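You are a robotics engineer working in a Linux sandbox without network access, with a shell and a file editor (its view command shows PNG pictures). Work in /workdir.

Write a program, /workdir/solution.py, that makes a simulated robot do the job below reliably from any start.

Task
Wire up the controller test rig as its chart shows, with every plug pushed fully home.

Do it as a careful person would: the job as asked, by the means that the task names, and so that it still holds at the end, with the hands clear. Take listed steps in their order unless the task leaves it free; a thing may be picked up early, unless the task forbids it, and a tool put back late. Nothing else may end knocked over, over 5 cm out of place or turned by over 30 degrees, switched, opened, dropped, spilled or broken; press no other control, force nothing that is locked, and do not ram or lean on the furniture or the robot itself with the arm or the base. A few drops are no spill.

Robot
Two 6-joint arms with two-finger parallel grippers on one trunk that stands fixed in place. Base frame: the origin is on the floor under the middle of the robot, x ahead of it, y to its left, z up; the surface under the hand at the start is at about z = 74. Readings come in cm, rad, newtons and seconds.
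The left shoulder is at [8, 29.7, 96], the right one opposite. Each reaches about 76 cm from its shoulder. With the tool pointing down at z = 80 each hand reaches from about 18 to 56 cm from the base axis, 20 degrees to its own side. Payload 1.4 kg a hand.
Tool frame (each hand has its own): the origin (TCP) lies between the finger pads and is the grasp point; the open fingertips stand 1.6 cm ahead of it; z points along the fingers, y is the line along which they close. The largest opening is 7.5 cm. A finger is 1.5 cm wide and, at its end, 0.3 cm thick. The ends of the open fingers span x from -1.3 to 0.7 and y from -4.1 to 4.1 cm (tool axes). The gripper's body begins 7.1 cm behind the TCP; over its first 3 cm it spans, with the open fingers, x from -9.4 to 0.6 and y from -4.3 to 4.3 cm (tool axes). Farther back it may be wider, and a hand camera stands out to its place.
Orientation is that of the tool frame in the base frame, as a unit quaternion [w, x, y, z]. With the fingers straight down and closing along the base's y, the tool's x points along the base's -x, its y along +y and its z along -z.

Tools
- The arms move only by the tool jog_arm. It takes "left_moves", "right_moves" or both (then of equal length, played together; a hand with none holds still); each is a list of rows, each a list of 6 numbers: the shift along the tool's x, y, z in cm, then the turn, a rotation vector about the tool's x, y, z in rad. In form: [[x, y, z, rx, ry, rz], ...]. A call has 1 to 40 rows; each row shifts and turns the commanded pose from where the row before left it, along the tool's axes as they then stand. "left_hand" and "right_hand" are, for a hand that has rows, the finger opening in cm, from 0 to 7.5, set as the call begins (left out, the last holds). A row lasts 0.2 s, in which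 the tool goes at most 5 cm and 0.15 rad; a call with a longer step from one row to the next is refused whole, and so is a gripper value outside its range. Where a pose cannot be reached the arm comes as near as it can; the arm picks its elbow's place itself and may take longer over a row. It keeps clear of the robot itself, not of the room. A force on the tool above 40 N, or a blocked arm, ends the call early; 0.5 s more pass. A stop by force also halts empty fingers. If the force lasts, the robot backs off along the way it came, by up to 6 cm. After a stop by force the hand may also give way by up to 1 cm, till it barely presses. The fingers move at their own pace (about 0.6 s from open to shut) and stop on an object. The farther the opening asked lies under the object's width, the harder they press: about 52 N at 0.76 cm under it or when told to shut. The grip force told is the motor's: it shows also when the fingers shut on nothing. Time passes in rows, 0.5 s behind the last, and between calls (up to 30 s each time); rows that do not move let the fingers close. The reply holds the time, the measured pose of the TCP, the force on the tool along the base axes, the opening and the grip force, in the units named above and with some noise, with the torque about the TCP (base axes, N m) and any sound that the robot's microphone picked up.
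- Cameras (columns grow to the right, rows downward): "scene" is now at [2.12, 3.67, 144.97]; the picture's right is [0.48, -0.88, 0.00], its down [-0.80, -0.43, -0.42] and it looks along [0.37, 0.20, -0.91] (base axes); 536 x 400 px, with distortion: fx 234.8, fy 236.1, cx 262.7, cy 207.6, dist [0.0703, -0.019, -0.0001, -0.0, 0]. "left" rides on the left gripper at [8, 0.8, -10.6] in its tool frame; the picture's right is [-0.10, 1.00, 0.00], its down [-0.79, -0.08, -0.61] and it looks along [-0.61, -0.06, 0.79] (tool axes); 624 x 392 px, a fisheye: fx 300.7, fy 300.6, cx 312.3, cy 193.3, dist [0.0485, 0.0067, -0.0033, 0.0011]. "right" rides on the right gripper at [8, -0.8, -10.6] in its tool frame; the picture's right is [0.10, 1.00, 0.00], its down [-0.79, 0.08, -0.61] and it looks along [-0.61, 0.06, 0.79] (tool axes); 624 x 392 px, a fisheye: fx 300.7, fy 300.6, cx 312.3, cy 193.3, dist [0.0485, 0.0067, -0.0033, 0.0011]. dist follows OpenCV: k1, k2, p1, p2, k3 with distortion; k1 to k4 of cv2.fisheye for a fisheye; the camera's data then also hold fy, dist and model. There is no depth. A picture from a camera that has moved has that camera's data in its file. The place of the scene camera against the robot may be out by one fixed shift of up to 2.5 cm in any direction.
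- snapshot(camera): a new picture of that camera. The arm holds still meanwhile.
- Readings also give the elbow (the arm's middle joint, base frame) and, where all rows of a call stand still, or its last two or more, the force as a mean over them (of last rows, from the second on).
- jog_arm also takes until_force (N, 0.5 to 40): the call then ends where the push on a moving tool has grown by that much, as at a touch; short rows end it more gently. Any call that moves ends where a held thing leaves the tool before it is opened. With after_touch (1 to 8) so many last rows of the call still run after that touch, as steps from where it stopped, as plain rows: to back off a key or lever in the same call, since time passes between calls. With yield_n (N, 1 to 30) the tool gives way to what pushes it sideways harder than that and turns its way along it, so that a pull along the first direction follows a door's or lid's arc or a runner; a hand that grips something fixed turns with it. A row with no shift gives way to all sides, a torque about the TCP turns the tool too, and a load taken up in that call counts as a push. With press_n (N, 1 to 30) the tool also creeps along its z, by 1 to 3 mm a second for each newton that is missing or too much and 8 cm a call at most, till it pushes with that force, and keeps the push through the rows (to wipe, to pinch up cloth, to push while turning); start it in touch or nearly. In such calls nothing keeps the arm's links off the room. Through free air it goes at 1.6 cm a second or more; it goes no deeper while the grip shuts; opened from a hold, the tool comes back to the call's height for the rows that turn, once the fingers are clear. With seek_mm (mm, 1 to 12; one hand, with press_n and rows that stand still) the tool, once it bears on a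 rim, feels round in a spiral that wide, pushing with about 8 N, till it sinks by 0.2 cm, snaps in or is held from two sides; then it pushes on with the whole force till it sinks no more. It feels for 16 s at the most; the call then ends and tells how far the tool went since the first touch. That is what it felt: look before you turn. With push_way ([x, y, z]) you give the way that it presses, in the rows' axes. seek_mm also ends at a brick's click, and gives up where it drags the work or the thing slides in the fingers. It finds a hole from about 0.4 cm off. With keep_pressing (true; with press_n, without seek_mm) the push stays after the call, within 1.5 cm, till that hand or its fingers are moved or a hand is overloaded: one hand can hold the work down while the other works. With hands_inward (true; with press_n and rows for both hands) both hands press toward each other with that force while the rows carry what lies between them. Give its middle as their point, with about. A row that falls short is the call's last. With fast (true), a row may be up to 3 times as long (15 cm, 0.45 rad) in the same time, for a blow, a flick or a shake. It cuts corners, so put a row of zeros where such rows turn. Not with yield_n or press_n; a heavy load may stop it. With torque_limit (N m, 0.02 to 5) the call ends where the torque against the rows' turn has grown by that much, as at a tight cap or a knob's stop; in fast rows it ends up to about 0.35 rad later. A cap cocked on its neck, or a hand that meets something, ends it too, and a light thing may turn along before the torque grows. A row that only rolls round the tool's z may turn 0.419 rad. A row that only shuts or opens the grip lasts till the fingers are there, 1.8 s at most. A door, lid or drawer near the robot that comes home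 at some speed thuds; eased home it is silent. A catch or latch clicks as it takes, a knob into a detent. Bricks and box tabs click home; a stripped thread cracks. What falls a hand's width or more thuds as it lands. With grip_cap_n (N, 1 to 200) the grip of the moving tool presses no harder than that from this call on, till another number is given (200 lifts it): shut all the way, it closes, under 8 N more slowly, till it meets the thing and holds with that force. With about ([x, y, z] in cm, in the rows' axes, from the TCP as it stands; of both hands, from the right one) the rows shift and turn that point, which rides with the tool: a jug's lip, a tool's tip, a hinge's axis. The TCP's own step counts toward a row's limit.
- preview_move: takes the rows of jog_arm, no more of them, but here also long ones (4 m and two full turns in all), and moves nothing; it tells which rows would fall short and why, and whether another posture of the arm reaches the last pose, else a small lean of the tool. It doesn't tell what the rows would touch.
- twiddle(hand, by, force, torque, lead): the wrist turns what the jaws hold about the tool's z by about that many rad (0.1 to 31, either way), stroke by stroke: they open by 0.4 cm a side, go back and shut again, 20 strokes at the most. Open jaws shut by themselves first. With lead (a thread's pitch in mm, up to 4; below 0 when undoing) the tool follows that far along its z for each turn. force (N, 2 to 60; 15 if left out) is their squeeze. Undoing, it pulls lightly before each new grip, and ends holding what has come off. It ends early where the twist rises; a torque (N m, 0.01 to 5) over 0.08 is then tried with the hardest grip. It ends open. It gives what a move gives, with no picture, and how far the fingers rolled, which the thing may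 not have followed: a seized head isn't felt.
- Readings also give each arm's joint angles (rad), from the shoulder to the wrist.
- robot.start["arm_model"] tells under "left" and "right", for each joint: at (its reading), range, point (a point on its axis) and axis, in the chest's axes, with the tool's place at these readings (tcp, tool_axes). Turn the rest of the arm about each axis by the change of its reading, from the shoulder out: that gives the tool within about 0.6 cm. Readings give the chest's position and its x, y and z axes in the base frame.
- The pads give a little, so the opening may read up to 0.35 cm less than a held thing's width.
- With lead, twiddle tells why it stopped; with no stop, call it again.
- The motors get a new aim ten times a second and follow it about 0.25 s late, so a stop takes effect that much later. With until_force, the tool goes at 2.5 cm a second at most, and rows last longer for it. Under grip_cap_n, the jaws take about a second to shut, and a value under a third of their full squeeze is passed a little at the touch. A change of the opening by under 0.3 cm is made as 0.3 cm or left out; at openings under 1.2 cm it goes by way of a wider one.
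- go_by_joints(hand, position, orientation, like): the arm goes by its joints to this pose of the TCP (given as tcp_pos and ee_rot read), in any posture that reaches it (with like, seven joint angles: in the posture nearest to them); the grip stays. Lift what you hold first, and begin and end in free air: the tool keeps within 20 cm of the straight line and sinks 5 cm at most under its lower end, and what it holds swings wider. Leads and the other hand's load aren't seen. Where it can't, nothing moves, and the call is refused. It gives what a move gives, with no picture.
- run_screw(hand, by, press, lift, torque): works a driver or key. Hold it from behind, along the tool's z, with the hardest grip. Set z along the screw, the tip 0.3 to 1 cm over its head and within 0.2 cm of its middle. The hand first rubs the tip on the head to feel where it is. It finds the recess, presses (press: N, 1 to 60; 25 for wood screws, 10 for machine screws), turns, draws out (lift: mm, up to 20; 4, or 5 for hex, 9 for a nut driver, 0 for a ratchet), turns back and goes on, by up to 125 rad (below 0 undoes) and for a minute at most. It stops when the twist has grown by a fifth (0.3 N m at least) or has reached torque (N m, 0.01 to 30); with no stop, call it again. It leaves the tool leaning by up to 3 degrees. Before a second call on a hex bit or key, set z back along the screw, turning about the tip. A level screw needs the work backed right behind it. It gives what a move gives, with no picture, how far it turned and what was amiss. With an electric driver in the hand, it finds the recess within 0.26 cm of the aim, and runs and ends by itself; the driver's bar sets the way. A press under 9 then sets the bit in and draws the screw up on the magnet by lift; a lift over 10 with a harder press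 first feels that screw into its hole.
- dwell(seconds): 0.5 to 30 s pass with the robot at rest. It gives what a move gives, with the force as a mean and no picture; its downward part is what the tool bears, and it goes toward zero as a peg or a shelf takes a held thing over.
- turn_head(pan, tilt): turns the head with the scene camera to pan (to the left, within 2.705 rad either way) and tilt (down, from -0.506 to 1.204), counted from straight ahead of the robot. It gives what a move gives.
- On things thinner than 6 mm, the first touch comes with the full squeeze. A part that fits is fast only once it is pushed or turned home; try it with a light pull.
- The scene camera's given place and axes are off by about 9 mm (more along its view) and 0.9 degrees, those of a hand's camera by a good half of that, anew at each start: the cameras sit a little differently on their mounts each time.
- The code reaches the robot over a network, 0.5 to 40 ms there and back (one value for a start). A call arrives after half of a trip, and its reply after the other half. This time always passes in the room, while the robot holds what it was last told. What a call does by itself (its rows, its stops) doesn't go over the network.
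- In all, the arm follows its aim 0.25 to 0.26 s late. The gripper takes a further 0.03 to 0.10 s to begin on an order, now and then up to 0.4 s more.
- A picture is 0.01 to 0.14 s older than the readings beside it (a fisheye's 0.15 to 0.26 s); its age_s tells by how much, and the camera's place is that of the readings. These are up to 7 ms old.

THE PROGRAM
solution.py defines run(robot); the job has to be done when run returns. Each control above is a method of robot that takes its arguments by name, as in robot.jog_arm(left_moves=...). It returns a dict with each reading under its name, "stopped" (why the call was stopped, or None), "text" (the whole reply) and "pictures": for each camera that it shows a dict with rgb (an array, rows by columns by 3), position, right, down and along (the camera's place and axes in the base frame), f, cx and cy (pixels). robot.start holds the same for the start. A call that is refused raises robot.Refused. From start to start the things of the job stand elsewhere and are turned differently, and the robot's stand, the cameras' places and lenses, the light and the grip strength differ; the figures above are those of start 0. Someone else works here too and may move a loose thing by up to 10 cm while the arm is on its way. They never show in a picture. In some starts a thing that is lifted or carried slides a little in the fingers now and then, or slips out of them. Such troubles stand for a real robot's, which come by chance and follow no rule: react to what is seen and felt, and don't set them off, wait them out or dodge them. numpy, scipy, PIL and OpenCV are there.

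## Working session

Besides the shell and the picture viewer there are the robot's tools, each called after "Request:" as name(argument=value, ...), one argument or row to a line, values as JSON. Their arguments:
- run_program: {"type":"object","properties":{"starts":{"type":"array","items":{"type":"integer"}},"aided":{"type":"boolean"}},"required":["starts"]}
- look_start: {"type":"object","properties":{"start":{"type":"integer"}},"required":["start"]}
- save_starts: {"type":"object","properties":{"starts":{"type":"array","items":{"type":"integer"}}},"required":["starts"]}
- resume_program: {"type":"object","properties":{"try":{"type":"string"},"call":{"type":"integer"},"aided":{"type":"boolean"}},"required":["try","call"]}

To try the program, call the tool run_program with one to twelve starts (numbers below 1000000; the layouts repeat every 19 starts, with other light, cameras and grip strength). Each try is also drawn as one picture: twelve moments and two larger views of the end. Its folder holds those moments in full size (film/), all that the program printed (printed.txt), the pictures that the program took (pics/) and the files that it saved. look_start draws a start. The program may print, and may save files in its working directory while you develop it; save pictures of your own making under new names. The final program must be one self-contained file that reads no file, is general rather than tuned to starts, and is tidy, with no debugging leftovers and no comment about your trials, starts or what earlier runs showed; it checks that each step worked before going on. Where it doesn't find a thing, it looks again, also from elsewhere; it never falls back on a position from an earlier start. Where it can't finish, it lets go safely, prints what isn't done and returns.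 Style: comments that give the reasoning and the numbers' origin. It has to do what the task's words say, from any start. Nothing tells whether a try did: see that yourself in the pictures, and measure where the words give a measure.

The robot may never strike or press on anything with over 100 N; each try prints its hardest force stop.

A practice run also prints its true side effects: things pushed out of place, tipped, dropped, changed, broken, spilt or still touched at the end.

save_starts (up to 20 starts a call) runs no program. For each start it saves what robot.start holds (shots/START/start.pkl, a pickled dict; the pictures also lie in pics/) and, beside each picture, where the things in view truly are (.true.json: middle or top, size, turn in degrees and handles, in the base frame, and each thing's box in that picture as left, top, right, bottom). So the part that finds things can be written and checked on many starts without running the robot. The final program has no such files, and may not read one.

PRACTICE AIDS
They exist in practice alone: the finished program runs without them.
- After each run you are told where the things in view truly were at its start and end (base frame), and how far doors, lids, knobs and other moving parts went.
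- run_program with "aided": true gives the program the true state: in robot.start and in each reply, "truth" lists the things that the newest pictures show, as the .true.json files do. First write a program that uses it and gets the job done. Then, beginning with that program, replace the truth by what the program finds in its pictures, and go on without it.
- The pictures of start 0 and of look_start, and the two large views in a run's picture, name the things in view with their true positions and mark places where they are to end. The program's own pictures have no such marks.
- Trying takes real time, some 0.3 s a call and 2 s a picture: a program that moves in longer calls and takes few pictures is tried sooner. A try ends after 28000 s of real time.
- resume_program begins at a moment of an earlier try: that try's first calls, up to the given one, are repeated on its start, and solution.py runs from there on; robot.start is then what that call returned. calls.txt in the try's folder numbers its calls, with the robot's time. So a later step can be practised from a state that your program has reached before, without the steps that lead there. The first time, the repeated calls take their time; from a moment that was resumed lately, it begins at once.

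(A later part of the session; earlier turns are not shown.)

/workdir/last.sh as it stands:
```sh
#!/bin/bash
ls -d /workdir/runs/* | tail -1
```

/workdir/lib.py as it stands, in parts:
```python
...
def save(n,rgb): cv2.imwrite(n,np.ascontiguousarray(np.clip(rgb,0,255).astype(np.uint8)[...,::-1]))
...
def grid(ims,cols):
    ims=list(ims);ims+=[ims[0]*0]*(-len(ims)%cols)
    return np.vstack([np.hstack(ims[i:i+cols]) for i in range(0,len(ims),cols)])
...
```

```bash
cd /workdir && cat src/p5_job.py
```

```text
# ---------------------------------------------------------------- handling one plug

class Errand:
    """One arm takes one plug, and pushes it into a socket or lays it down elsewhere."""

    def __init__(self, arm, plug, grip):
        self.arm, self.plug, self.grip, self.kind = arm, plug, grip, plug.kind
        self.held = None            # the plug's pose in the tool frame

    def way_in(self):
        """Down to the plug. The hand comes in from the front, since the robot's stand overhangs the mat."""
        over = self.grip.tool(self.plug, 5.0)
        over[0, 3] = max(over[0, 3], min(over[0, 3] + 4, -11))
        high = nudged(over, [min(0, -7 - over[0, 3]), 0, 6, 0, 0, 0])
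        return high, over, self.grip.tool(self.plug, 1.7), self.grip.tool(self.plug)

    def refit(self, reaches=(12, 8, 5, 3, 2, 1.5), covers=()):
        picture = self.arm.look()
        if self.plug.socket:
            where, share = fit_plugged(picture, self.kind, self.plug.socket)
        else:
            where, share = fit_lying(picture, self.kind, self.plug.pose, reaches, covers)
        log(self.arm, 'refit', picture.marks, round(share, 2), D(difference(where, self.plug.pose)))  #DBG
        if share < .4:
            raise Trouble("the plug is no longer where it was seen")
        self.plug.pose = where
        return picture

    def off_aim(self, above):
        """How far the fingers are from their place: along the plug, across it and upward."""
        corners = [place(tool, CORNER) for tool in (self.arm.tool(), self.grip.tool(self.plug, above))]
        return (corners[0] - corners[1]) @ self.plug.pose[:3, :3]

    def take(self):
        arm, kind = self.arm, self.kind
        opening = self.grip.opening(kind)
        arm.move(*self.way_in()[:2], opening=opening)
        self.refit()
        play = (opening - kind.width) / 2
        for above in (1.7, .8):
            for _ in range(4):
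                arm.move(self.grip.tool(self.plug, above), pace=2.0)
                self.refit()
                along, across, _ = self.off_aim(above)
                log(arm, 'hover', above, self.off_aim(above))  #DBG
                if abs(across) < .35 * play and abs(along) < .2 * (1 + above):
                    break
        for _ in range(3):
            if self.plug.socket:
                arm.move(self.grip.tool(self.plug), pace=.4)
            else:
                # The plugs are 1 cm high, so the fingertips have to touch the mat.
                drop = self.off_aim(0)[2] + .15
                arm.send([nudged(arm.command, [0, 0, -drop, 0, 0, 0])], pace=.4, until_force=10)
            self.refit()
            log(arm, 'down', self.off_aim(0), arm.reading('ft_force'))  #DBG
            if self.off_aim(0)[2] < .16:
                break
        gap = arm.grip(0)
        log(arm, 'gap', gap, kind.width)  #DBG
        # The pads give by about 0.1 cm; a cord caught beside the plug would add 0.4.
        if not -.3 < gap - kind.width < .12:
            raise Trouble("the fingers did not shut on the plug alone")
        self.plug.pose = self.centred(arm.tool(), self.plug.pose)
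        picture = self.refit((8, 5, 3, 2, 1.5), jaws_on(kind, inverse(arm.tool()) @ self.plug.pose))
        self.held = inverse(picture.tool) @ self.plug.pose
        log(arm, 'held', place(inverse(self.held), CORNER))  #DBG

    def centred(self, tool, where):
        """A plug's pose once the jaws have shut on it and lined it up."""
        middle = place(inverse(tool) @ where, [-self.grip.back, 0, 0]) * [1, 0, 1]
        yaw = np.arctan2(-tool[0, 1], tool[1, 1]) + np.pi * self.grip.reverse
        return pose(place(tool, middle), heading(yaw)) @ pose([self.grip.back, 0, 0])

    def watch(self):
        """See how the plug sits in the fingers now; returns its pose in the rig frame."""
        if self.arm.reading("finger_gap") < self.kind.width - .45:
            self.held = None
            raise Trouble("the plug slipped out of the fingers")
        picture = self.arm.look()
        held, share = fit_held(picture, self.kind, self.held)
        if share < .5:
            # It may have slid, or pivoted about the pads.
            guesses = [nudged(pose(axes=turn([0, pitch, 0])) @ self.held, [shift, 0, 0, 0, 0, 0])
                       for pitch in (-.3, -.15, 0, .15, .3) for shift in (-.4, 0, .4)]
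            held, share = max([(held, share + .1)] + [fit_held(picture, self.kind, guess) for guess in guesses],
                              key=lambda fit: fit[1])
        if share < .3:
            raise Trouble("the plug can't be made out in the fingers")
        self.held = held
        where = picture.tool @ held
        log(self.arm, 'watch', picture.marks, round(share, 2), 'sh', where[:3, 3], 'rot', D(difference(where, pose()))[3:], 'c', place(inverse(held), CORNER))  #DBG
        return where

    def holding(self, where):
        """The tool's pose that puts the plug at this pose."""
        return where @ inverse(self.held)

    def lift(self, height):
        """Raise the plug to a height, and forward from under the stand's edge."""
        start = self.arm.tool()
        rise = height - (start @ self.held)[2, 3]
        ahead = np.clip(-11 - start[0, 3], 0, 4)
        self.arm.move(nudged(start, [0, 0, 1.5, 0, 0, 0]), nudged(start, [ahead, 0, rise, 0, 0, 0]), pace=1.5)
        self.watch()

    def before(self, socket, gap, height=0.0):
        """The tool's pose that holds the plug's tip this far before a socket."""
        return self.holding(pose([-gap - self.kind.tip, SOCKETS[socket][0], height]))

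    def tip_offset(self, where, socket):
        return place(where, [self.kind.tip, 0, 0]) - [0, SOCKETS[socket][0], 0]

    def insert(self, socket, height):
        """Carry the plug to its socket at this height and push it home."""
        arm = self.arm
        if not self.plug.socket:
            self.lift(height)
            arm.move(self.before(socket, 2.5, height), pace=2.5)
            self.watch()
        for _ in range(3):
            arm.move(self.before(socket, 1.3), pace=1.0)
            self.watch()
            if not hand_fits(self.before(socket, -self.kind.tip), self.kind.width):
                raise Trouble("with this grip the hand would meet the device")
            for _ in range(4):
                arm.move(self.before(socket, .5), pace=.5)
                if np.linalg.norm(self.tip_offset(self.watch(), socket)[1:]) < .12:
                    break
            if self.push(socket):
                return
        raise Trouble(f"the plug did not go home in {socket}")

    def push(self, socket):
        """Push with a growing force till the plug snaps home; returns whether it did."""
        arm, y = self.arm, SOCKETS[socket][0]
        arm.sounds = ""
        arm.send([arm.aim(self.before(socket, -.35))], pace=.2)
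        where = self.watch()
        trim = np.zeros(3)
        for force, sway in PUSHES:
            offset = self.tip_offset(where, socket) * [0, 1, 1]
            if force <= 9 and np.linalg.norm(offset) > .1:
                trim = np.clip(trim - .6 * offset, -.4, .4)
            shoulder = [where[0, 3] + .1, y, 0] + trim
            circle = [[0, 1.5 * sway * np.sin(a), sway * np.cos(a)] for a in np.arange(8) * np.pi / 4 * (sway > 0)]
            load = np.array([force, 0, -1.4 * max(0, force - 22)])
            stopped = arm.send([arm.loaded(self.holding(pose(shoulder + step)), load, self.held[:3, 3])
                                for step in np.array(circle[:8 if sway else 0] + [[0, 0, 0]])], pace=.6)
            where = self.watch()
            log(arm, 'push', force, arm.sounds, self.tip_offset(where, socket), 'trim', trim, arm.reading('ft_force'), stopped)  #DBG
            if "snap" in arm.sounds:
                break
        # A little of the push stays, so that easing off doesn't pull the plug out again.
        arm.send([arm.loaded(self.holding(pose([where[0, 3], y, 0] + trim)), np.array([1.5, 0, 0]), self.held[:3, 3])], pace=1.5)
        where = self.watch()
        log(arm, 'RESULT', socket, arm.sounds, force, where[:3, 3] - [0, y, 0], arm.reading('ft_force'))  #DBG
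        return "snap" in arm.sounds

    def lay(self, where, height):
        """Carry the plug at this height and lay it on the mat."""
        arm = self.arm
        arm.move(self.holding(nudged(where, [0, 0, height - where[2, 3], 0, 0, 0])), pace=2.5)
        arm.look()
        arm.move(self.holding(nudged(where, [0, 0, .8, 0, 0, 0])), pace=1.5)
        arm.send([arm.aim(self.holding(nudged(where, [0, 0, -.05, 0, 0, 0])))], pace=.4, until_force=8)

    def let_go(self):
        """Open, and rise clear of the plug and the devices."""
        arm = self.arm
        if arm.reading("finger_gap") < self.kind.width + .5:
            arm.grip(self.kind.width + 1.2)
        self.held = None
        here = arm.tool()
        if here[2, 3] < 6:
            ahead = np.clip(-11 - here[0, 3], -.3, 4)
            arm.send([arm.aim(nudged(here, step)) for step in
                      ([0, 0, 1.5, 0, 0, 0], [ahead, 0, max(2, 3 - here[2, 3]), 0, 0, 0],
                       [np.clip(here[0, 3] + ahead, -11, -7) - here[0, 3], 0, 9 - here[2, 3], 0, 0, 0])], pace=2.0, rest=0)


# Force (N) and the radius (cm) of a small circling that helps the tip into the mouth.
PUSHES = [(4, .15), (7, .2), (9, .15), (12, .1), (15, 0), (18, 0), (20, 0), (22, 0), (25, 0), (28, 0)]


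# ---------------------------------------------------------------- the job

WIRING = {"HEADSET": "audio", "AUDIO": "audio", "DATA": "slim", "PAD 2": "wide",
          "POWER": "barrel", "12 V": "barrel", "VIDEO": "video", "IN": "video"}
# Where the hands look from: x, y (to each hand's side) and lean. The second view shows the sockets.
VIEWS = [(-16.5, 16, 3), (-9, 14, 3), (-17, 23, -10), (-12, 12, -12)]


def path_gap(point, path):
    """The distance from a point to a polyline on the mat, and the x where it is least."""
    spots = np.linspace(path[:-1], path[1:], 30).reshape(-1, 2)
    gaps = np.linalg.norm(spots - point[:2], axis=1)
    return gaps.min(), spots[gaps.argmin(), 0]


class Job:
    def __init__(self, robot):
        self.robot = robot
        self.arms = [Arm(robot, "left"), Arm(robot, "right")]
        self.wiring = WIRING
        self.home = set()
        self.setbacks = []          # (kind, place, grip) of each try that failed, or laid a plug aside
        self.pictures = []

    def plugged(self):
        return {socket: KINDS[self.wiring[socket]].colour for socket in self.home}

    def open_sockets(self, name):
        return sorted((s for s in self.wiring if self.wiring[s] == name and s not in self.home),
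                      key=lambda s: SOCKETS[s][0])

    def look_round(self, view):
        x, y, lean = view
        # The arm that worked last goes first, to make way.
        for arm in sorted(self.arms, key=lambda arm: arm.tool()[2, 3]):
            arm.move(pose([x, y * arm.sign, 20], hand_axes(lean)), opening=3.0)
        pictures = [arm.look() for arm in self.arms]
        for picture in pictures:
            mark_leads(picture)
        return pictures

    def check_sockets(self, pictures):
        """Renew which plugs are home; returns those that hang in their socket only part way."""
        loose = []
        for socket, name in self.wiring.items():
            fits = [(*fit_plugged(p, KINDS[name], socket), p) for p in pictures]
            where, share, picture = max(fits, key=lambda fit: fit[1] - .01 * abs(fit[2].pose[1, 3] - fit[0][1, 3]))
            log(self.arms[0], 'check', socket, round(share, 2), where[:3, 3] - [0, SOCKETS[socket][0], 0])  #DBG
            # A plug that has not snapped in stands 0.3 cm or more proud.
            if share > .55 and where[0, 3] > -.2:
                self.home.add(socket)
            elif share > .55:
                self.home.discard(socket)
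                loose.append(Plug(name, where, picture, socket))
            elif share < .3:
                self.home.discard(socket)
        return loose

    def survey(self):
        """The plugs that are not home yet, looked for from more places until none is missing."""
        found, loose = [], []
        self.pictures = []
        for view in VIEWS:
            pictures = self.look_round(view)
            self.pictures += pictures
            if view is VIEWS[1]:
                loose = self.check_sockets(pictures)
            for picture in pictures:
                for colour in COLOURS:
                    found += [(share - .006 * abs(where[1, 3] - picture.pose[1, 3]), Plug(name, where, picture))
                              for share, name, where in find_plugs(picture, colour)]
            plugs = list(loose)
            for _, plug in sorted(found, key=lambda fit: -fit[0]):
                wanted = len(self.open_sockets(plug.name)) - sum(other.name == plug.name for other in plugs)
                if wanted > 0 and all(axis_gap(plug.pose, other.pose) > .8 for other in plugs):
                    plugs.append(plug)
            if len(plugs) + len(self.home) == len(self.wiring) and (plugs or view is VIEWS[1]):
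                break
        log(self.arms[0], 'SURVEY', VIEWS.index(view), [p.marks for p in self.pictures], ' '.join('%s(%.1f,%.1f,%+.0f)' % (p.name, *p.pose[:2, 3], np.degrees(yaw_of(p.pose))) for p in plugs))  #DBG
        return plugs

    def cord_path(self, plug, socket):
        """Roughly where a plug's cord will run from its socket: straight out, then to the lead's bend."""
        shown = plug.picture.sample(plug.picture.leads[plug.kind.colour], ABOVE) > .5
        behind = shown & (TOP_X < -15)
        y = SOCKETS[socket][0]
        return np.array([(0, y), (-6.5, y), (-20, TOP_Y[behind].mean() if behind.any() else plug.pose[1, 3])])

    @staticmethod
    def covered(point, path):
        """How much (0..1) a cord on this path would be in the way of a grip at this point."""
        gap, x = path_gap(point, path)
        # Near its socket the cord hangs in the air, where the fingers are thicker.
        return np.clip(np.interp(x, [-14, -8], [1.8, 3.0]) - gap, 0, 1)

    def arm_for(self, *ys):
        return self.arms[0] if np.mean(ys) > self.arms[0].frame[1, 3] else self.arms[1]

    def choose(self, plugs):
        """The best next errand and its socket, or None for a plug that is to be laid elsewhere first."""
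        sockets = {}
        for name in KINDS:
            alike = sorted((p for p in plugs if p.name == name and not p.socket), key=lambda p: p.pose[1, 3])
            free = [s for s in self.open_sockets(name) if s not in [p.socket for p in plugs]]
            if len(alike) < len(free):
                free.sort(key=lambda s: min([abs(SOCKETS[s][0] - p.pose[1, 3]) for p in alike] + [99]))
            sockets.update(zip(alike, free))
        sockets.update({plug: plug.socket for plug in plugs if plug.socket})
        paths = {plug: self.cord_path(plug, socket) for plug, socket in sockets.items()}
        cover = {(plug, other): self.covered(other.at(2), paths[plug])
                 for plug in paths for other in paths if other is not plug}
        options = []
        for plug, socket in sockets.items():
            room = grip_room(plug, self.plugged())
            covers = sum(share for (first, _), share in cover.items() if first is plug)
            blocks = max([share for (_, second), share in cover.items() if second is plug] + [0])
            direct = [Grip(lean, back) for lean in (40, 36, 32) for back in (1.9, 2.2, 1.6)]
            aside = [Grip(lean, back, reverse) for lean in (10, -15) for back, reverse in
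                     ((1.9, False), (1.3, False), (2.6, False), (.9, True))] * (not plug.socket)
            for grip in direct + aside:
                grip.room = room(grip)
                tool = grip.tool(plug)
                seated = pose([0, SOCKETS[socket][0], 0]) @ inverse(plug.pose) @ tool
                turned = abs(np.arctan2(-tool[0, 1], tool[1, 1]))
                if not hand_fits(tool, grip.opening(plug.kind)) or turned > (1.1 if grip in direct else 1.9):
                    continue
                cost = min(15, 12 * np.exp(.8 - 4 * grip.room)) + .5 * abs(grip.back - 1.9)
                cost += sum(1 + 3 * (vars(grip)["back"] == other.back and grip.lean == other.lean)
                            for name, spot, other in self.setbacks
                            if name == plug.name and np.linalg.norm(spot - plug.pose[:3, 3]) < 2)
                if grip in aside:
                    cost += 6 - 2.5 * blocks + abs(grip.lean - 10) / 25 + grip.reverse
                    cost += 1.5 * sum(name == plug.name and other.lean < 20 for name, _, other in self.setbacks)
                    options.append((cost, plug, grip, socket, False))
                # 0.25 cm of margin for the grip landing nearer to the shoulder than planned.
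                elif hand_fits(nudged(seated, [.25, 0, 0, 0, 0, 0]), plug.kind.width + 1.2):
                    cost += 5 * covers - .7 * blocks + (40 - grip.lean) / 10 - .02 * plug.pose[0, 3]
                    options.append((cost, plug, grip, socket, True))
        for cost, plug, grip, socket, direct in sorted(options, key=lambda option: option[0]):
            errand = Errand(self.arm_for(plug.pose[1, 3], SOCKETS[socket][0]), plug, grip)
            self.make_way(errand.arm)
            if errand.arm.reaches(*errand.way_in()):
                others = [path for other, path in paths.items() if other is not plug]
                spot = None if direct else self.free_spot(plug, socket, others)
                log(errand.arm, 'CHOSEN', plug.name, socket, direct, 'cost %.1f room %.2f' % (cost, grip.room), grip.lean, grip.back, grip.reverse, None if direct else spot[:3, 3])  #DBG
                return errand, socket, spot
        return None

    def free_spot(self, plug, socket, paths):
        """Where to lay a plug: facing the rig, near its socket, clear of all cords now and later."""
        taken = np.zeros(TOP_X.shape, bool)
        for picture in self.pictures[:2]:
            near = abs(TOP_Y - picture.pose[1, 3]) < 20
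            for colour in set(COLOURS) - {plug.kind.colour}:
                taken |= near & (picture.sample(picture.leads[colour], ABOVE) > .5)
        free = cv2.distanceTransform((~taken).astype(np.uint8), cv2.DIST_L2, 3) / TOP_RES
        paths = paths + [np.array([(0, SOCKETS[s][0]), (-10, SOCKETS[s][0])]) for s in self.home]

        def cost(spot):
            x, y = spot
            clear = free[round(-x * TOP_RES):round((3.5 - x) * TOP_RES), round((40 - y) * TOP_RES)].min()
            return (4 * max(0, plug.kind.width / 2 + 1.6 - clear) + .06 * abs(y - SOCKETS[socket][0])
                    + .08 * np.hypot(x - plug.pose[0, 3], y - plug.pose[1, 3])
                    + 3 * sum(self.covered(np.array([x - 2, y]), path) for path in paths))

        x, y = min(((x, y) for x in np.arange(-11, -3.9, 1.0) for y in np.arange(-30, 27, .5)), key=cost)
        return pose([x, y, MAT + plug.kind.height / 2])

    def make_way(self, arm):
        """Send the other arm to its own side."""
        other = self.arms[self.arms[0] is arm]
        goal = pose([-14, 26 if other.side == "left" else -40, 22], hand_axes(5))
        if np.linalg.norm(difference(goal, other.tool())[:3]) > 3:
            other.move(goal, rest=0)

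    def carry_height(self, start, end):
        """As low as may be, so that a plug that slips has little way to fall; but over plugged cords."""
        low, high = min(start, end) - 2, max(start, end) + 2
        return 1.7 if any(low < SOCKETS[socket][0] < high for socket in self.home) else 0.0

    def do(self, errand, socket, spot):
        plug = errand.plug
        setback = (plug.name, plug.pose[:3, 3], errand.grip)
        try:
            errand.take()
            if spot is None:
                errand.insert(socket, self.carry_height(plug.pose[1, 3], SOCKETS[socket][0]))
                self.home.add(socket)
            else:
                self.setbacks.append(setback)
                height = self.carry_height(plug.pose[1, 3], spot[1, 3]) or -1.0
                errand.lift(height)
                if errand.grip.reverse:
                    # The wrist can't swing a reversed plug all the way round in one go.
                    spot = spot @ pose([-1.5, 0, 0], heading(np.copysign(1.6, yaw_of(plug.pose))))
                errand.lay(spot, height)
        except Trouble as trouble:
            print(f"{plug.kind.colour} lead: {trouble}")
            self.setbacks.append(setback)
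            if errand.held is not None:
                where = errand.arm.tool() @ errand.held
                spot = pose([min(where[0, 3], -6), where[1, 3], MAT + plug.kind.height / 2], heading(yaw_of(where)))
                with contextlib.suppress(Trouble):
                    errand.lay(spot, where[2, 3])
        errand.let_go()

    def run(self):
        for arm in self.arms:
            # Leant forward, a hand's camera sees the whole bench past its fingers.
            arm.send([pose([32, 28 * arm.sign, 97], hand_axes(20))], rest=0)
        for arm in self.arms:
            places = [([34, y, 93], 35) for y in ((22, 30, 12) if arm.side == "left" else (-6, 2, -16))]
            if not arm.find_rig(places):
                print("Not done: the test rig was not found.")
                return
            arm.move(pose([-14, 26 if arm.side == "left" else -40, 22], hand_axes(5)), rest=0, opening=3.0)
        for _ in range(30):
            plugs = self.survey()
            choice = self.choose(plugs)
            if choice is None:
                break
            self.do(*choice)
        missing = [socket for socket in self.wiring if socket not in self.home]
        print("Not done: no plug is home in " + ", ".join(missing) if missing else "All plugs are home.")


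def run(robot):
    Job(robot).run()
```

```bash
cd /workdir && ls runs | tail -5 && d=$(./last.sh) && ls $d && awk '$1>=415' $d/log.txt | cut -c1-220
```

```text
009_start8
010_start8
011_start8
012_start8
013_start8
calls.txt
film
film.png
log.txt
pics
printed.txt
solution.py
419 l #183 SURVEY 0 [14, 7] barrel(-4.6,-16.0,-21)
421 r #183 CHOSEN barrel 12 V True cost 0.1 room 2.42 40 1.9 False None
428 r #184 refit 7 0.96 [-0.08  0.08 -0.09  0.12  0.42  0.57]
434 l #186 SURVEY 0 [12, 6] barrel(-4.6,-16.0,-20)
433 r #186 CHOSEN barrel 12 V True cost 1.2 room 2.42 40 2.2 False None
441 r #187 refit 7 0.9 [-0.17 -0.01 -0.07  0.1   0.43 -0.35]
442 r #188 refit 9 0.95 [-0.41  0.31 -0.02  0.02 -0.05  0.13]
442 r #188 hover 1.7 [ 0.8  -0.49  0.29]
443 r #189 refit 9 0.82 [-1.4   0.83 -0.07 -0.09 -0.17 -0.53]
443 r #189 hover 1.7 [ 0.54 -0.16 -0.16]
450 l #191 SURVEY 0 [13, 0] barrel(-4.2,-17.5,-20)
449 r #191 CHOSEN barrel 12 V True cost 5.1 room 2.42 40 1.9 False None
457 r #192 refit 7 0.0 [ 0.    0.    0.01 -0.01 -0.01  0.  ]
461 l #194 SURVEY 0 [12, 6] barrel(-4.6,-16.0,-19)
460 r #194 CHOSEN barrel 12 V True cost 6.2 room 2.42 40 2.2 False None
468 r #195 refit 8 0.94 [-0.54 -0.02 -0.08  0.08  0.31 -0.95]
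469 r #196 refit 8 0.9 [-0.89  0.51 -0.04 -0.07 -0.2   0.17]
469 r #196 hover 1.7 [ 0.6  -0.44  0.08]
470 r #197 refit 9 0.91 [-1.01  0.6  -0.04  0.07  0.17  0.31]
470 r #197 hover 1.7 [ 0.58 -0.25 -0.06]
472 r #198 refit 11 0.86 [ 2.2  -0.92  0.06 -0.   -0.01 -0.61]
472 r #198 hover 1.7 [ 0.09 -0.09  0.09]
473 r #199 refit 8 0.69 [-3.17  1.4  -0.01 -0.06 -0.13 -0.18]
473 r #199 hover 0.8 [ 0.41 -0.11  0.  ]
474 r #200 refit 9 0.74 [ 0.95 -0.4  -0.02  0.06  0.09 -0.45]
474 r #200 hover 0.8 [0.17 0.2  0.11]
476 r #201 refit 8 0.81 [ 0.59 -0.34 -0.   -0.03 -0.04  0.64]
476 r #201 down [-0.01 -0.14  0.09] [-0.6 -0.5  5.3]
477 r #201 gap 1.03 1.17
477 r #202 refit 7 0.94 [ 5.16 -0.75  0.06  0.03  0.08 -1.48]
477 r #202 held [-2.76 -0.06 -0.49]
479 r #203 watch 7 0.95 sh [ -4.38 -16.05  -0.65] rot [ -0.45  -0.33 -22.7 ] c [-2.76 -0.07 -0.44]
491 l #206 SURVEY 0 [11, 4] barrel(-6.4,-18.3,-12)
490 r #206 CHOSEN barrel 12 V True cost 0.1 room 2.42 40 1.9 False None
497 r #207 refit 8 0.0 [ 0.    0.    0.01 -0.   -0.02 -0.  ]
502 l #209 SURVEY 0 [12, 5] barrel(-6.3,-17.2,-12)
501 r #209 CHOSEN barrel 12 V True cost 1.3 room 2.42 40 2.2 False None
508 r #210 refit 9 0.91 [ 0.12  0.19 -0.08  0.1   0.42  0.8 ]
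510 r #211 refit 9 0.85 [-1.67  0.32 -0.07  0.01  0.14  0.06]
510 r #211 hover 1.7 [ 0.95 -0.58  0.2 ]
511 r #212 refit 9 0.85 [ 0.11  0.11 -0.01 -0.01 -0.19  0.16]
511 r #212 hover 1.7 [ 0.38 -0.13 -0.04]
512 r #213 refit 9 0.74 [-0.75 -0.14  0.05 -0.1  -0.34 -1.  ]
512 r #213 hover 0.8 [ 0.15 -0.2  -0.02]
514 r #214 refit 9 0.75 [-0.22  0.15  0.04 -0.04 -0.29  1.92]
514 r #214 down [ 0.07 -0.16  0.12] [-0.4 -0.2  4.5]
515 r #214 gap 1.05 1.17
515 r #215 refit 9 0.84 [ 6.29 -0.73  0.19  0.    0.01 -1.35]
515 r #215 held [-2.77 -0.07 -0.5 ]
517 r #216 watch 8 0.9 sh [ -6.01 -17.39  -0.51] rot [  0.26  -1.4  -11.71] c [-2.78 -0.07 -0.45]
518 r #217 watch 10 0.95 sh [ -3.87 -16.52  -0.3 ] rot [ 0.48 -0.96 -0.46] c [-2.79 -0.07 -0.39]
520 r #218 watch 10 0.98 sh [ -2.24 -16.27   0.38] rot [ 1.15 -1.97  0.03] c [-2.8  -0.06 -0.35]
521 r #219 watch 9 1.0 sh [ -1.66 -16.51   0.12] rot [ 0.78 -0.44 -0.16] c [-2.81 -0.06 -0.36]
522 r #220 watch 9 0.95 sh [ -1.64 -16.5    0.07] rot [ 0.32  0.45 -0.21] c [-2.81 -0.06 -0.36]
524 r #221 watch 8 1.0 sh [ -0.83 -16.57   0.01] rot [0.02 0.55 0.07] c [-2.81 -0.06 -0.38]
528 r #222 watch 9 0.95 sh [ -0.48 -16.57   0.  ] rot [-0.26  0.16 -0.13] c [-2.78 -0.07 -0.37]
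528 r #222 push 4  [ 0.62 -0.01 -0.  ] trim [0. 0. 0.] [-4.  -2.2  0. ] None
531 r #223 watch 9 0.95 sh [ -0.31 -16.57  -0.02] rot [-0.12 -2.6   0.34] c [-2.82 -0.07 -0.32]
531 r #223 push 7  [ 0.79 -0.    0.03] trim [0. 0. 0.] [-5.5  0.2 -1.4] None
534 r #224 watch 8 1.0 sh [ -0.23 -16.58   0.02] rot [-0.11  1.7   0.44] c [-2.79 -0.07 -0.37]
534 r #224 push 9  [ 0.87 -0.01 -0.01] trim [0. 0. 0.] [-8.2 -0.5  0.4] None
537 r #225 watch 8 0.95 sh [ -0.13 -16.58   0.  ] rot [-0.08 -0.03  0.4 ] c [-2.79 -0.07 -0.36]
537 r #225 push 12  [ 0.97 -0.01  0.  ] trim [0. 0. 0.] [-8.1  2.2  1.4] None
539 r #226 watch 8 1.0 sh [ -0.13 -16.58   0.01] rot [-0.23  0.24  0.51] c [-2.79 -0.07 -0.37]
539 r #226 push 15  [ 0.97 -0.01  0.  ] trim [0. 0. 0.] [-11.6   1.7  -1.5] None
540 r #227 watch 8 1.0 sh [ -0.12 -16.58   0.01] rot [-0.28 -0.32  0.47] c [-2.8  -0.07 -0.35]
540 r #227 push 18  [ 0.98 -0.01  0.02] trim [0. 0. 0.] [-13.2   1.9  -0.7] None
542 r #228 watch 8 1.0 sh [ -0.1  -16.58   0.  ] rot [-0.48  0.59  0.81] c [-2.79 -0.07 -0.37]
542 r #228 push 20  [ 1.   -0.   -0.01] trim [0. 0. 0.] [-19.7  -1.1  -3.2] None
543 r #229 watch 8 0.93 sh [ -0.07 -16.57   0.01] rot [-0.46 -0.36  0.82] c [-2.8  -0.08 -0.34]
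543 r #229 push 22  [1.03 0.   0.01] trim [0. 0. 0.] [-15.3   2.1   1.1] None
544 r #230 watch 8 0.95 sh [ -0.05 -16.58   0.01] rot [-0.6   0.51  0.82] c [-2.79 -0.07 -0.37]
544 r #230 push 25  [ 1.05  0.   -0.  ] trim [0. 0. 0.] [-23.9  -1.   -0.1] None
546 r #231 watch 8 0.98 sh [ -0.04 -16.58  -0.01] rot [-0.55  0.47  0.7 ] c [-2.79 -0.08 -0.36]
546 r #231 push 28  [ 1.06 -0.   -0.01] trim [0. 0. 0.] [-19.3   4.3   3. ] None
548 r #232 watch 8 1.0 sh [  0.11 -16.57  -0.02] rot [-0.    0.34  0.67] c [-2.78 -0.08 -0.37]
548 r #232 RESULT 12 V  28 [ 0.11 -0.01 -0.02] [-3.6  0.7  0.3]
551 r #232 jog 4 None stopped in row 3 (right hand): the force on the tool passed its limit at 40 N (the readings are from after the None
557 l #234 SURVEY 0 [13, 0] barrel(1.3,-6.6,-3)
```

```bash
cd /workdir && d=$(./last.sh) && ls $d/pics | sed -n '180,215p' | tr '\n' ' '; grep -n "" $d/calls.txt | sed -n '395,440p' | cut -c1-200; cat $d/printed.txt | head -20
```

```text
221_left.png 223_left.json 223_left.png 225_left.json 225_left.png 227_left.json 227_left.png 229_left.json 229_left.png 231_left.json 231_left.png 234_left.json 234_left.png 239_left.json 239_left.png 240_right.json 240_right.png 245_right.json 245_right.png 247_right.json 247_right.png 249_right.json 249_right.png 251_right.json 251_right.png 253_right.json 253_right.png 255_right.json 255_right.png 257_right.json 257_right.png 259_right.json 259_right.png 262_right.json 262_right.png 264_right.json 395:395 410.4 s jog_arm
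396:396 410.4 s snapshot
397:397 412.2 s jog_arm
398:398 412.3 s snapshot
399:399 414.9 s jog_arm
400:400 416.7 s jog_arm
401:401 419.2 s jog_arm
402:402 421.3 s jog_arm
403:403 421.3 s snapshot
404:404 421.4 s snapshot
405:405 425.1 s jog_arm
406:406 425.1 s preview_move
407:407 427.6 s jog_arm
408:408 427.6 s snapshot
409:409 429.1 s jog_arm
410:410 430.8 s jog_arm
411:411 432.9 s jog_arm
412:412 434.4 s jog_arm
413:413 434.5 s snapshot
414:414 434.6 s snapshot
415:415 438.2 s jog_arm
416:416 438.3 s preview_move
417:417 440.8 s jog_arm
418:418 440.8 s snapshot
419:419 442.2 s jog_arm
420:420 442.2 s snapshot
421:421 443.4 s jog_arm
422:422 443.4 s snapshot
423:423 444.6 s jog_arm
424:424 446.6 s jog_arm
425:425 448.7 s jog_arm
426:426 450.2 s jog_arm
427:427 450.2 s snapshot
428:428 450.3 s snapshot
429:429 454.0 s jog_arm
430:430 454.1 s preview_move
431:431 456.6 s jog_arm
432:432 456.6 s snapshot
433:433 458.0 s jog_arm
434:434 459.9 s jog_arm
435:435 461.4 s jog_arm
436:436 461.5 s snapshot
437:437 461.6 s snapshot
438:438 465.2 s jog_arm
439:439 465.3 s preview_move
440:440 467.8 s jog_arm
red lead: with this grip the hand would meet the device
red lead: the right arm did not get where it was sent
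red lead: the right arm did not get where it was sent
red lead: the plug is no longer where it was seen
red lead: the right arm did not get where it was sent
red lead: the plug is no longer where it was seen
red lead: the right arm did not get where it was sent
Not done: no plug is home in 12 V
```

```bash
cd /workdir && d=$(./last.sh) && cat > t1.py <<EOF
from lib import *
d='$d/pics/'
import os
fs=sorted(os.listdir(d))
sel=[f for f in fs if f.endswith('png') and int(f[:3])>=404 and int(f[:3])<=475]
print(sel)
ims=[cv2.imread(d+f)[...,::-1] for f in sel if 'right' in f]
ims=[cv2.resize(i,None,fx=.75,fy=.75) for i in ims]
save('v/a.png',grid(ims[:16],4))
EOF
python t1.py
```

```text
['404_left.png', '406_left.png', '408_left.png', '410_left.png', '412_left.png', '414_left.png', '416_left.png', '418_left.png', '420_left.png', '422_left.png', '424_left.png', '426_left.png', '429_left.png', '431_left.png', '433_left.png', '435_left.png', '437_left.png', '439_left.png', '444_left.png', '445_right.png', '450_right.png', '455_left.png', '456_right.png', '460_right.png', '462_right.png', '464_right.png', '470_left.png', '471_right.png', '475_right.png']
```

View /workdir/v/a.png

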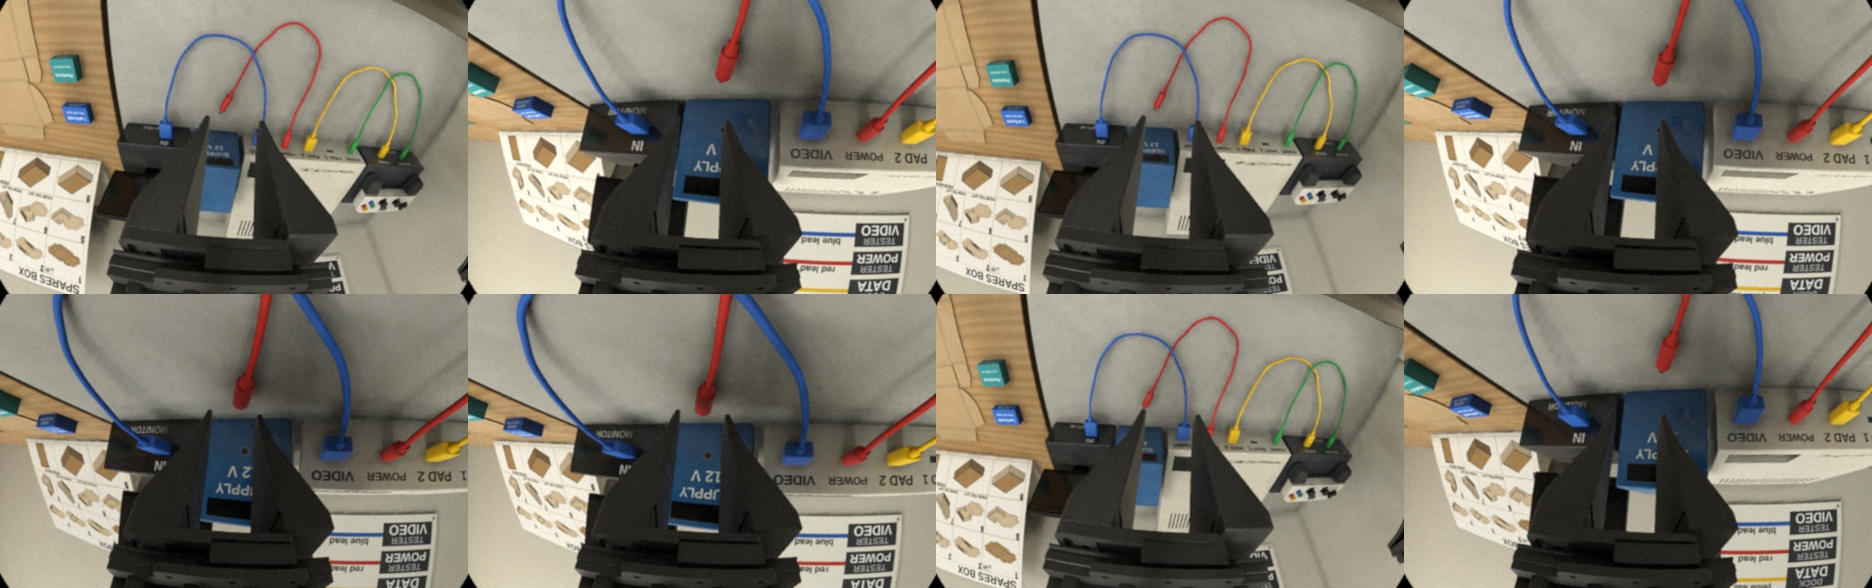

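```bash
cd /workdir && d=$(./last.sh) && grep -E " jog | preview " $d/log.txt | cut -c1-200; grep -E "mount|CHOSEN|held|RESULT|gap|down" $d/log.txt | cut -c1-150 | head -60
```

```text
36 l #11 jog 5 None stopped in row 5 (left hand): the force on the tool changed by as much as was asked; the commanded pose now li None
64 l #24 jog 5 None  snap
86 l #32 jog 5 None stopped in row 5 (left hand): the force on the tool changed by as much as was asked; the commanded pose now li None
117 l #48 jog 3 None  snap
168 l #69 jog 5 None  snap
191 l #77 jog 5 None stopped in row 5 (left hand): the force on the tool changed by as much as was asked; the commanded pose now li None
220 l #91 jog 4 None  snap
242 r #100 jog 5 None stopped in row 5 (right hand): the force on the tool changed by as much as was asked; the commanded pose now l None
273 r #116 jog 3 None  snap
295 l #125 jog 5 None stopped in row 4 (left hand): the force on the tool changed by as much as was asked; the commanded pose now li None
298 l #127 jog 4 None stopped in row 3 (left hand): the force on the tool changed by as much as was asked; the commanded pose now li None
328 l #143 jog 4 None  snap
361 r #157 jog 5 None stopped in row 3 (right hand): the force on the tool changed by as much as was asked; the commanded pose now l None
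410 l #179 jog 4 None  snap
551 r #232 jog 4 None stopped in row 3 (right hand): the force on the tool passed its limit at 40 N (the readings are from after the None
10 l #3 mount 0.972972972972973 [ 1.52 -4.23  1.73 -0.03  0.01 -0.1 ] [-48.24 -14.92 -77.52] [ 0.69 -0.74  1.28 -1.01 -0.52  0.03]
19 r #6 mount 0.8716216216216216 [-2.83  0.87  3.62  0.25 -0.02 -0.29] [-46.88 -15.86 -77.57] [-2.61  3.59 -6.67 -3.87  2.5   2.83]
25 l #8 CHOSEN audio AUDIO True cost -0.6 room 2.48 40 1.9 False None
36 l #12 down [0.07 0.04 0.01] [-4.   0.4  7. ]
38 l #12 gap 0.95 1.05
38 l #13 held [-1.92  0.02 -0.53]
66 l #26 RESULT AUDIO snap 18 [ 0.   -0.01  0.05] [-7.2  0.   2.7]
71 l #28 CHOSEN slim DATA True cost 0.1 room 2.02 40 1.9 False None
86 l #33 down [ 0.01 -0.2   0.04] [-4.6  1.1  6.5]
88 l #33 gap 1.27 1.35
88 l #34 held [-1.89 -0.04 -0.42]
119 l #50 RESULT DATA snap 25 [ 0.02 -0.02  0.02] [-2.9  2.3  2.6]
125 l #52 CHOSEN audio HEADSET True cost 0.1 room 2.48 40 1.9 False None
140 l #56 down [ 0.21  0.11 -0.13] [-0.8 -0.6  3.6]
141 l #56 gap 0.92 1.05
141 l #57 held [-1.41  0.01 -0.65]
170 l #71 RESULT HEADSET snap 15 [-0.62 -0.    0.19] [-10.   -0.7   9.5]
176 l #73 CHOSEN wide PAD 2 True cost 0.1 room 2.17 40 1.9 False None
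191 l #78 down [-0.1   0.07  0.08] [-3.3  1.9  7.2]
193 l #78 gap 1.59 1.66
193 l #79 held [-2.1  -0.01 -0.46]
222 l #93 RESULT PAD 2 snap 20 [ 0.17 -0.04 -0.03] [-3.6 -1.   0. ]
229 r #95 CHOSEN video IN True cost 0.1 room 1.97 40 1.9 False None
242 r #101 down [-0.06 -0.2   0.09] [-3.  -2.8  7.1]
244 r #101 gap 2.0 2.07
244 r #102 held [-2.36 -0.   -0.47]
275 r #118 RESULT IN snap 25 [ 0.25  0.03 -0.01] [-4.   1.  -0.5]
281 l #120 CHOSEN barrel POWER True cost 0.2 room 2.42 40 1.9 False None
295 l #126 down [-0.42  0.09  0.24] [-3.2  1.2  6.9]
296 l #127 down [-0.55  0.08  0.25] [-7.3  4.4 16.5]
298 l #128 down [-0.57  0.06  0.27] [-3.9  2.1 10. ]
299 l #128 gap 1.05 1.17
299 l #129 held [-1.83  0.06 -0.52]
330 l #145 RESULT POWER snap 20 [0.12 0.01 0.01] [-7.9  1.   5.5]
338 r #147 CHOSEN barrel 12 V True cost 1.0 room 2.42 40 1.9 False None
350 r #152 down [ 0.29 -0.26  0.08] [-1.  -0.7  5.8]
352 r #152 gap 1.03 1.17
352 r #153 held [-1.76 -0.08 -0.62]
367 l #159 CHOSEN video VIDEO True cost -0.1 room 1.27 40 1.9 False None
382 l #165 down [-0.14  0.36  0.01] [-2.3  3.2  5.4]
383 l #165 gap 1.97 2.07
383 l #166 held [-1.72  0.01 -0.67]
412 l #181 RESULT VIDEO snap 18 [-0.45  0.07  0.05] [-11.6   1.8   9.7]
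421 r #183 CHOSEN barrel 12 V True cost 0.1 room 2.42 40 1.9 False None
433 r #186 CHOSEN barrel 12 V True cost 1.2 room 2.42 40 2.2 False None
449 r #191 CHOSEN barrel 12 V True cost 5.1 room 2.42 40 1.9 False None
460 r #194 CHOSEN barrel 12 V True cost 6.2 room 2.42 40 2.2 False None
476 r #201 down [-0.01 -0.14  0.09] [-0.6 -0.5  5.3]
477 r #201 gap 1.03 1.17
477 r #202 held [-2.76 -0.06 -0.49]
490 r #206 CHOSEN barrel 12 V True cost 0.1 room 2.42 40 1.9 False None
501 r #209 CHOSEN barrel 12 V True cost 1.3 room 2.42 40 2.2 False None
514 r #214 down [ 0.07 -0.16  0.12] [-0.4 -0.2  4.5]
515 r #214 gap 1.05 1.17
515 r #215 held [-2.77 -0.07 -0.5 ]
548 r #232 RESULT 12 V  28 [ 0.11 -0.01 -0.02] [-3.6  0.7  0.3]
```

```bash
cd /workdir && d=$(./last.sh) && awk '$1>=345 && $1<=419' $d/log.txt | cut -c1-200
```

```text
345 r #148 refit 7 0.94 [-0.68  0.49 -0.11  0.15  0.4  -0.06]
346 r #149 refit 6 0.65 [-2.74  1.37 -0.08 -0.03 -0.2   0.99]
346 r #149 hover 1.7 [ 1.6  -0.25 -0.48]
347 r #150 refit 9 0.77 [ 0.33 -0.4   0.07 -0.06 -0.13 -0.45]
347 r #150 hover 1.7 [ 0.32  0.06 -0.38]
348 r #151 refit 8 0.89 [ 1.22 -0.66 -0.02  0.    0.07 -0.33]
348 r #151 hover 0.8 [ 0.12 -0.09  0.32]
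350 r #152 refit 8 0.67 [-1.67  0.33 -0.02 -0.14 -0.19 -0.7 ]
350 r #152 down [ 0.29 -0.26  0.08] [-1.  -0.7  5.8]
352 r #152 gap 1.03 1.17
352 r #153 refit 9 0.86 [ 0.66  0.44  0.19 -0.05 -0.1  -4.64]
352 r #153 held [-1.76 -0.08 -0.62]
354 r #154 watch 8 0.76 sh [ -9.01 -14.42  -0.47] rot [  0.24  -3.07 -32.1 ] c [-1.79 -0.09 -0.56]
355 r #155 watch 12 0.72 sh [ -4.   -16.86   0.02] rot [ 0.17  0.08 -0.06] c [-1.79 -0.08 -0.54]
357 r #156 watch 11 0.65 sh [ -2.39 -16.19   0.53] rot [ 1.3  -4.4   0.42] c [-1.83 -0.07 -0.44]
361 r #157 jog 5 None stopped in row 3 (right hand): the force on the tool changed by as much as was asked; the commanded pose now l None
367 l #159 SURVEY 0 [14, 5] barrel(-4.9,-16.6,-23) video(-7.0,-17.4,+8)
367 l #159 CHOSEN video VIDEO True cost -0.1 room 1.27 40 1.9 False None
375 l #160 refit 16 0.99 [-0.64 -0.28 -0.09 -0.11  1.09 -0.65]
376 l #161 refit 13 0.96 [-1.16  0.04 -0.13  0.07 -0.2   0.16]
376 l #161 hover 1.7 [-0.29  0.25 -0.32]
378 l #162 refit 14 1.0 [ 0.46  0.01  0.04 -0.11  0.2   0.14]
378 l #162 hover 1.7 [-0.02 -0.28  0.04]
379 l #163 refit 14 1.0 [ 0.02  0.02 -0.02  0.06 -0.06  0.07]
379 l #163 hover 1.7 [-0.12 -0.17 -0.08]
380 l #164 refit 13 0.97 [ 0.84  0.11  0.04  0.08 -0.04  0.01]
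380 l #164 hover 0.8 [-0.29  0.17  0.04]
382 l #165 refit 12 0.92 [-1.79 -0.13 -0.1   0.04 -0.32  0.07]
382 l #165 down [-0.14  0.36  0.01] [-2.3  3.2  5.4]
383 l #165 gap 1.97 2.07
383 l #166 refit 14 0.88 [-1.66 -0.28 -0.05 -0.05  0.64  2.77]
383 l #166 held [-1.72  0.01 -0.67]
385 l #167 watch 14 0.54 sh [ -7.49 -16.86   0.32] rot [  2.19 -17.37  10.26] c [-2.23 -0.03 -0.71]
387 l #168 watch 11 0.97 sh [-3.22 -9.27 -0.02] rot [-0.82 18.66  1.15] c [-1.74 -0.02 -0.68]
388 l #169 watch 12 1.0 sh [-2.94 -8.98 -0.73] rot [ 0.3   2.25 -1.1 ] c [-1.74 -0.02 -0.69]
390 l #170 watch 12 0.95 sh [-1.73 -9.48  0.22] rot [-0.24  0.19 -0.64] c [-1.74 -0.02 -0.68]
391 l #171 watch 12 0.98 sh [-1.57 -9.34  0.07] rot [-0.06 -0.12 -0.41] c [-1.74 -0.01 -0.68]
392 l #172 watch 12 1.0 sh [-1.38 -9.29  0.09] rot [-0.13 -0.25 -0.32] c [-1.74 -0.01 -0.68]
394 l #173 watch 12 0.98 sh [-1.31 -9.23  0.15] rot [ 0.03 -0.36 -0.26] c [-1.74 -0.01 -0.68]
395 l #174 watch 12 0.95 sh [-1.12 -9.13  0.04] rot [ 0.69  0.37 -0.14] c [-1.74 -0.01 -0.68]
398 l #175 watch 12 0.98 sh [-1.09 -9.12  0.04] rot [ 0.74  0.46 -0.14] c [-1.74 -0.01 -0.68]
398 l #175 push 4  [-0.09  0.08  0.03] trim [0. 0. 0.] [-8.6 -0.7  7.5] None
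402 l #176 watch 12 0.98 sh [-0.92 -9.1   0.03] rot [ 0.51 -0.05  0.11] c [-1.74 -0.01 -0.68]
402 l #176 push 7  [0.08 0.1  0.03] trim [0. 0. 0.] [-10.8   1.3   6.5] None
404 l #177 watch 12 0.97 sh [-0.9  -9.11  0.05] rot [1.09 0.21 0.09] c [-1.74 -0.01 -0.68]
404 l #177 push 9  [0.1  0.09 0.05] trim [ 0.   -0.06 -0.02] [-14.9   0.7   9.3] None
408 l #178 watch 12 0.95 sh [-0.85 -9.12  0.03] rot [ 0.54 -0.11  0.01] c [-1.75 -0.01 -0.69]
408 l #178 push 12  [0.15 0.08 0.03] trim [ 0.   -0.06 -0.02] [-16.6   0.8   9. ] None
409 l #179 watch 12 0.95 sh [-0.84 -9.12  0.05] rot [0.77 0.12 0.04] c [-1.75 -0.01 -0.7 ]
409 l #179 push 15  [0.16 0.08 0.04] trim [ 0.   -0.06 -0.02] [-18.7   0.8   7.6] None
410 l #179 jog 4 None  snap
410 l #180 watch 12 0.82 sh [-0.46 -9.12  0.05] rot [ 0.07 -0.53  0.67] c [-1.76 -0.01 -0.7 ]
410 l #180 push 18 snap [0.54 0.09 0.06] trim [ 0.   -0.06 -0.02] [-20.3   2.5   4. ] None
412 l #181 watch 12 0.68 sh [-0.45 -9.13  0.05] rot [0.19 0.1  0.75] c [-1.75 -0.01 -0.7 ]
412 l #181 RESULT VIDEO snap 18 [-0.45  0.07  0.05] [-11.6   1.8   9.7]
419 l #183 SURVEY 0 [14, 7] barrel(-4.6,-16.0,-21)
```

```bash
cd /workdir && d=$(./last.sh) && ls $d/film; ls $d/pics | tail -12; tail -12 $d/calls.txt; cat > t1.py <<EOF
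from lib import *
d='$d/pics/'
import os
fs=sorted(os.listdir(d))
sel=[f for f in fs if f.endswith('png')][-24:]
print(sel)
sel=[sel[i] for i in (0,1,2,3,10,-3,-2,-1)]
ims=[cv2.imread(d+f)[...,::-1] for f in sel]
save('v/a.png',grid(ims,3))
EOF
python t1.py
```

```text
00_0s.png
01_30s.png
02_54s.png
03_89s.png
04_113s.png
05_140s.png
06_176s.png
07_220s.png
08_276s.png
09_380s.png
10_473s.png
11_557s.png
565_right.json
565_right.png
567_right.json
567_right.png
569_right.json
569_right.png
571_right.json
571_right.png
579_left.json
579_left.png
580_right.json
580_right.png
522 545.6 s jog_arm
523 545.6 s snapshot
524 547.7 s jog_arm
525 547.7 s snapshot
526 549.5 s jog_arm
527 550.6 s jog_arm
528 551.9 s jog_arm
529 553.6 s jog_arm
530 555.8 s jog_arm
531 557.3 s jog_arm
532 557.3 s snapshot
533 557.4 s snapshot
['528_right.png', '530_right.png', '532_right.png', '534_right.png', '536_right.png', '538_right.png', '540_right.png', '542_right.png', '544_right.png', '546_right.png', '548_right.png', '551_right.png', '553_right.png', '555_right.png', '557_right.png', '559_right.png', '561_right.png', '563_right.png', '565_right.png', '567_right.png', '569_right.png', '571_right.png', '579_left.png', '580_right.png']
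```

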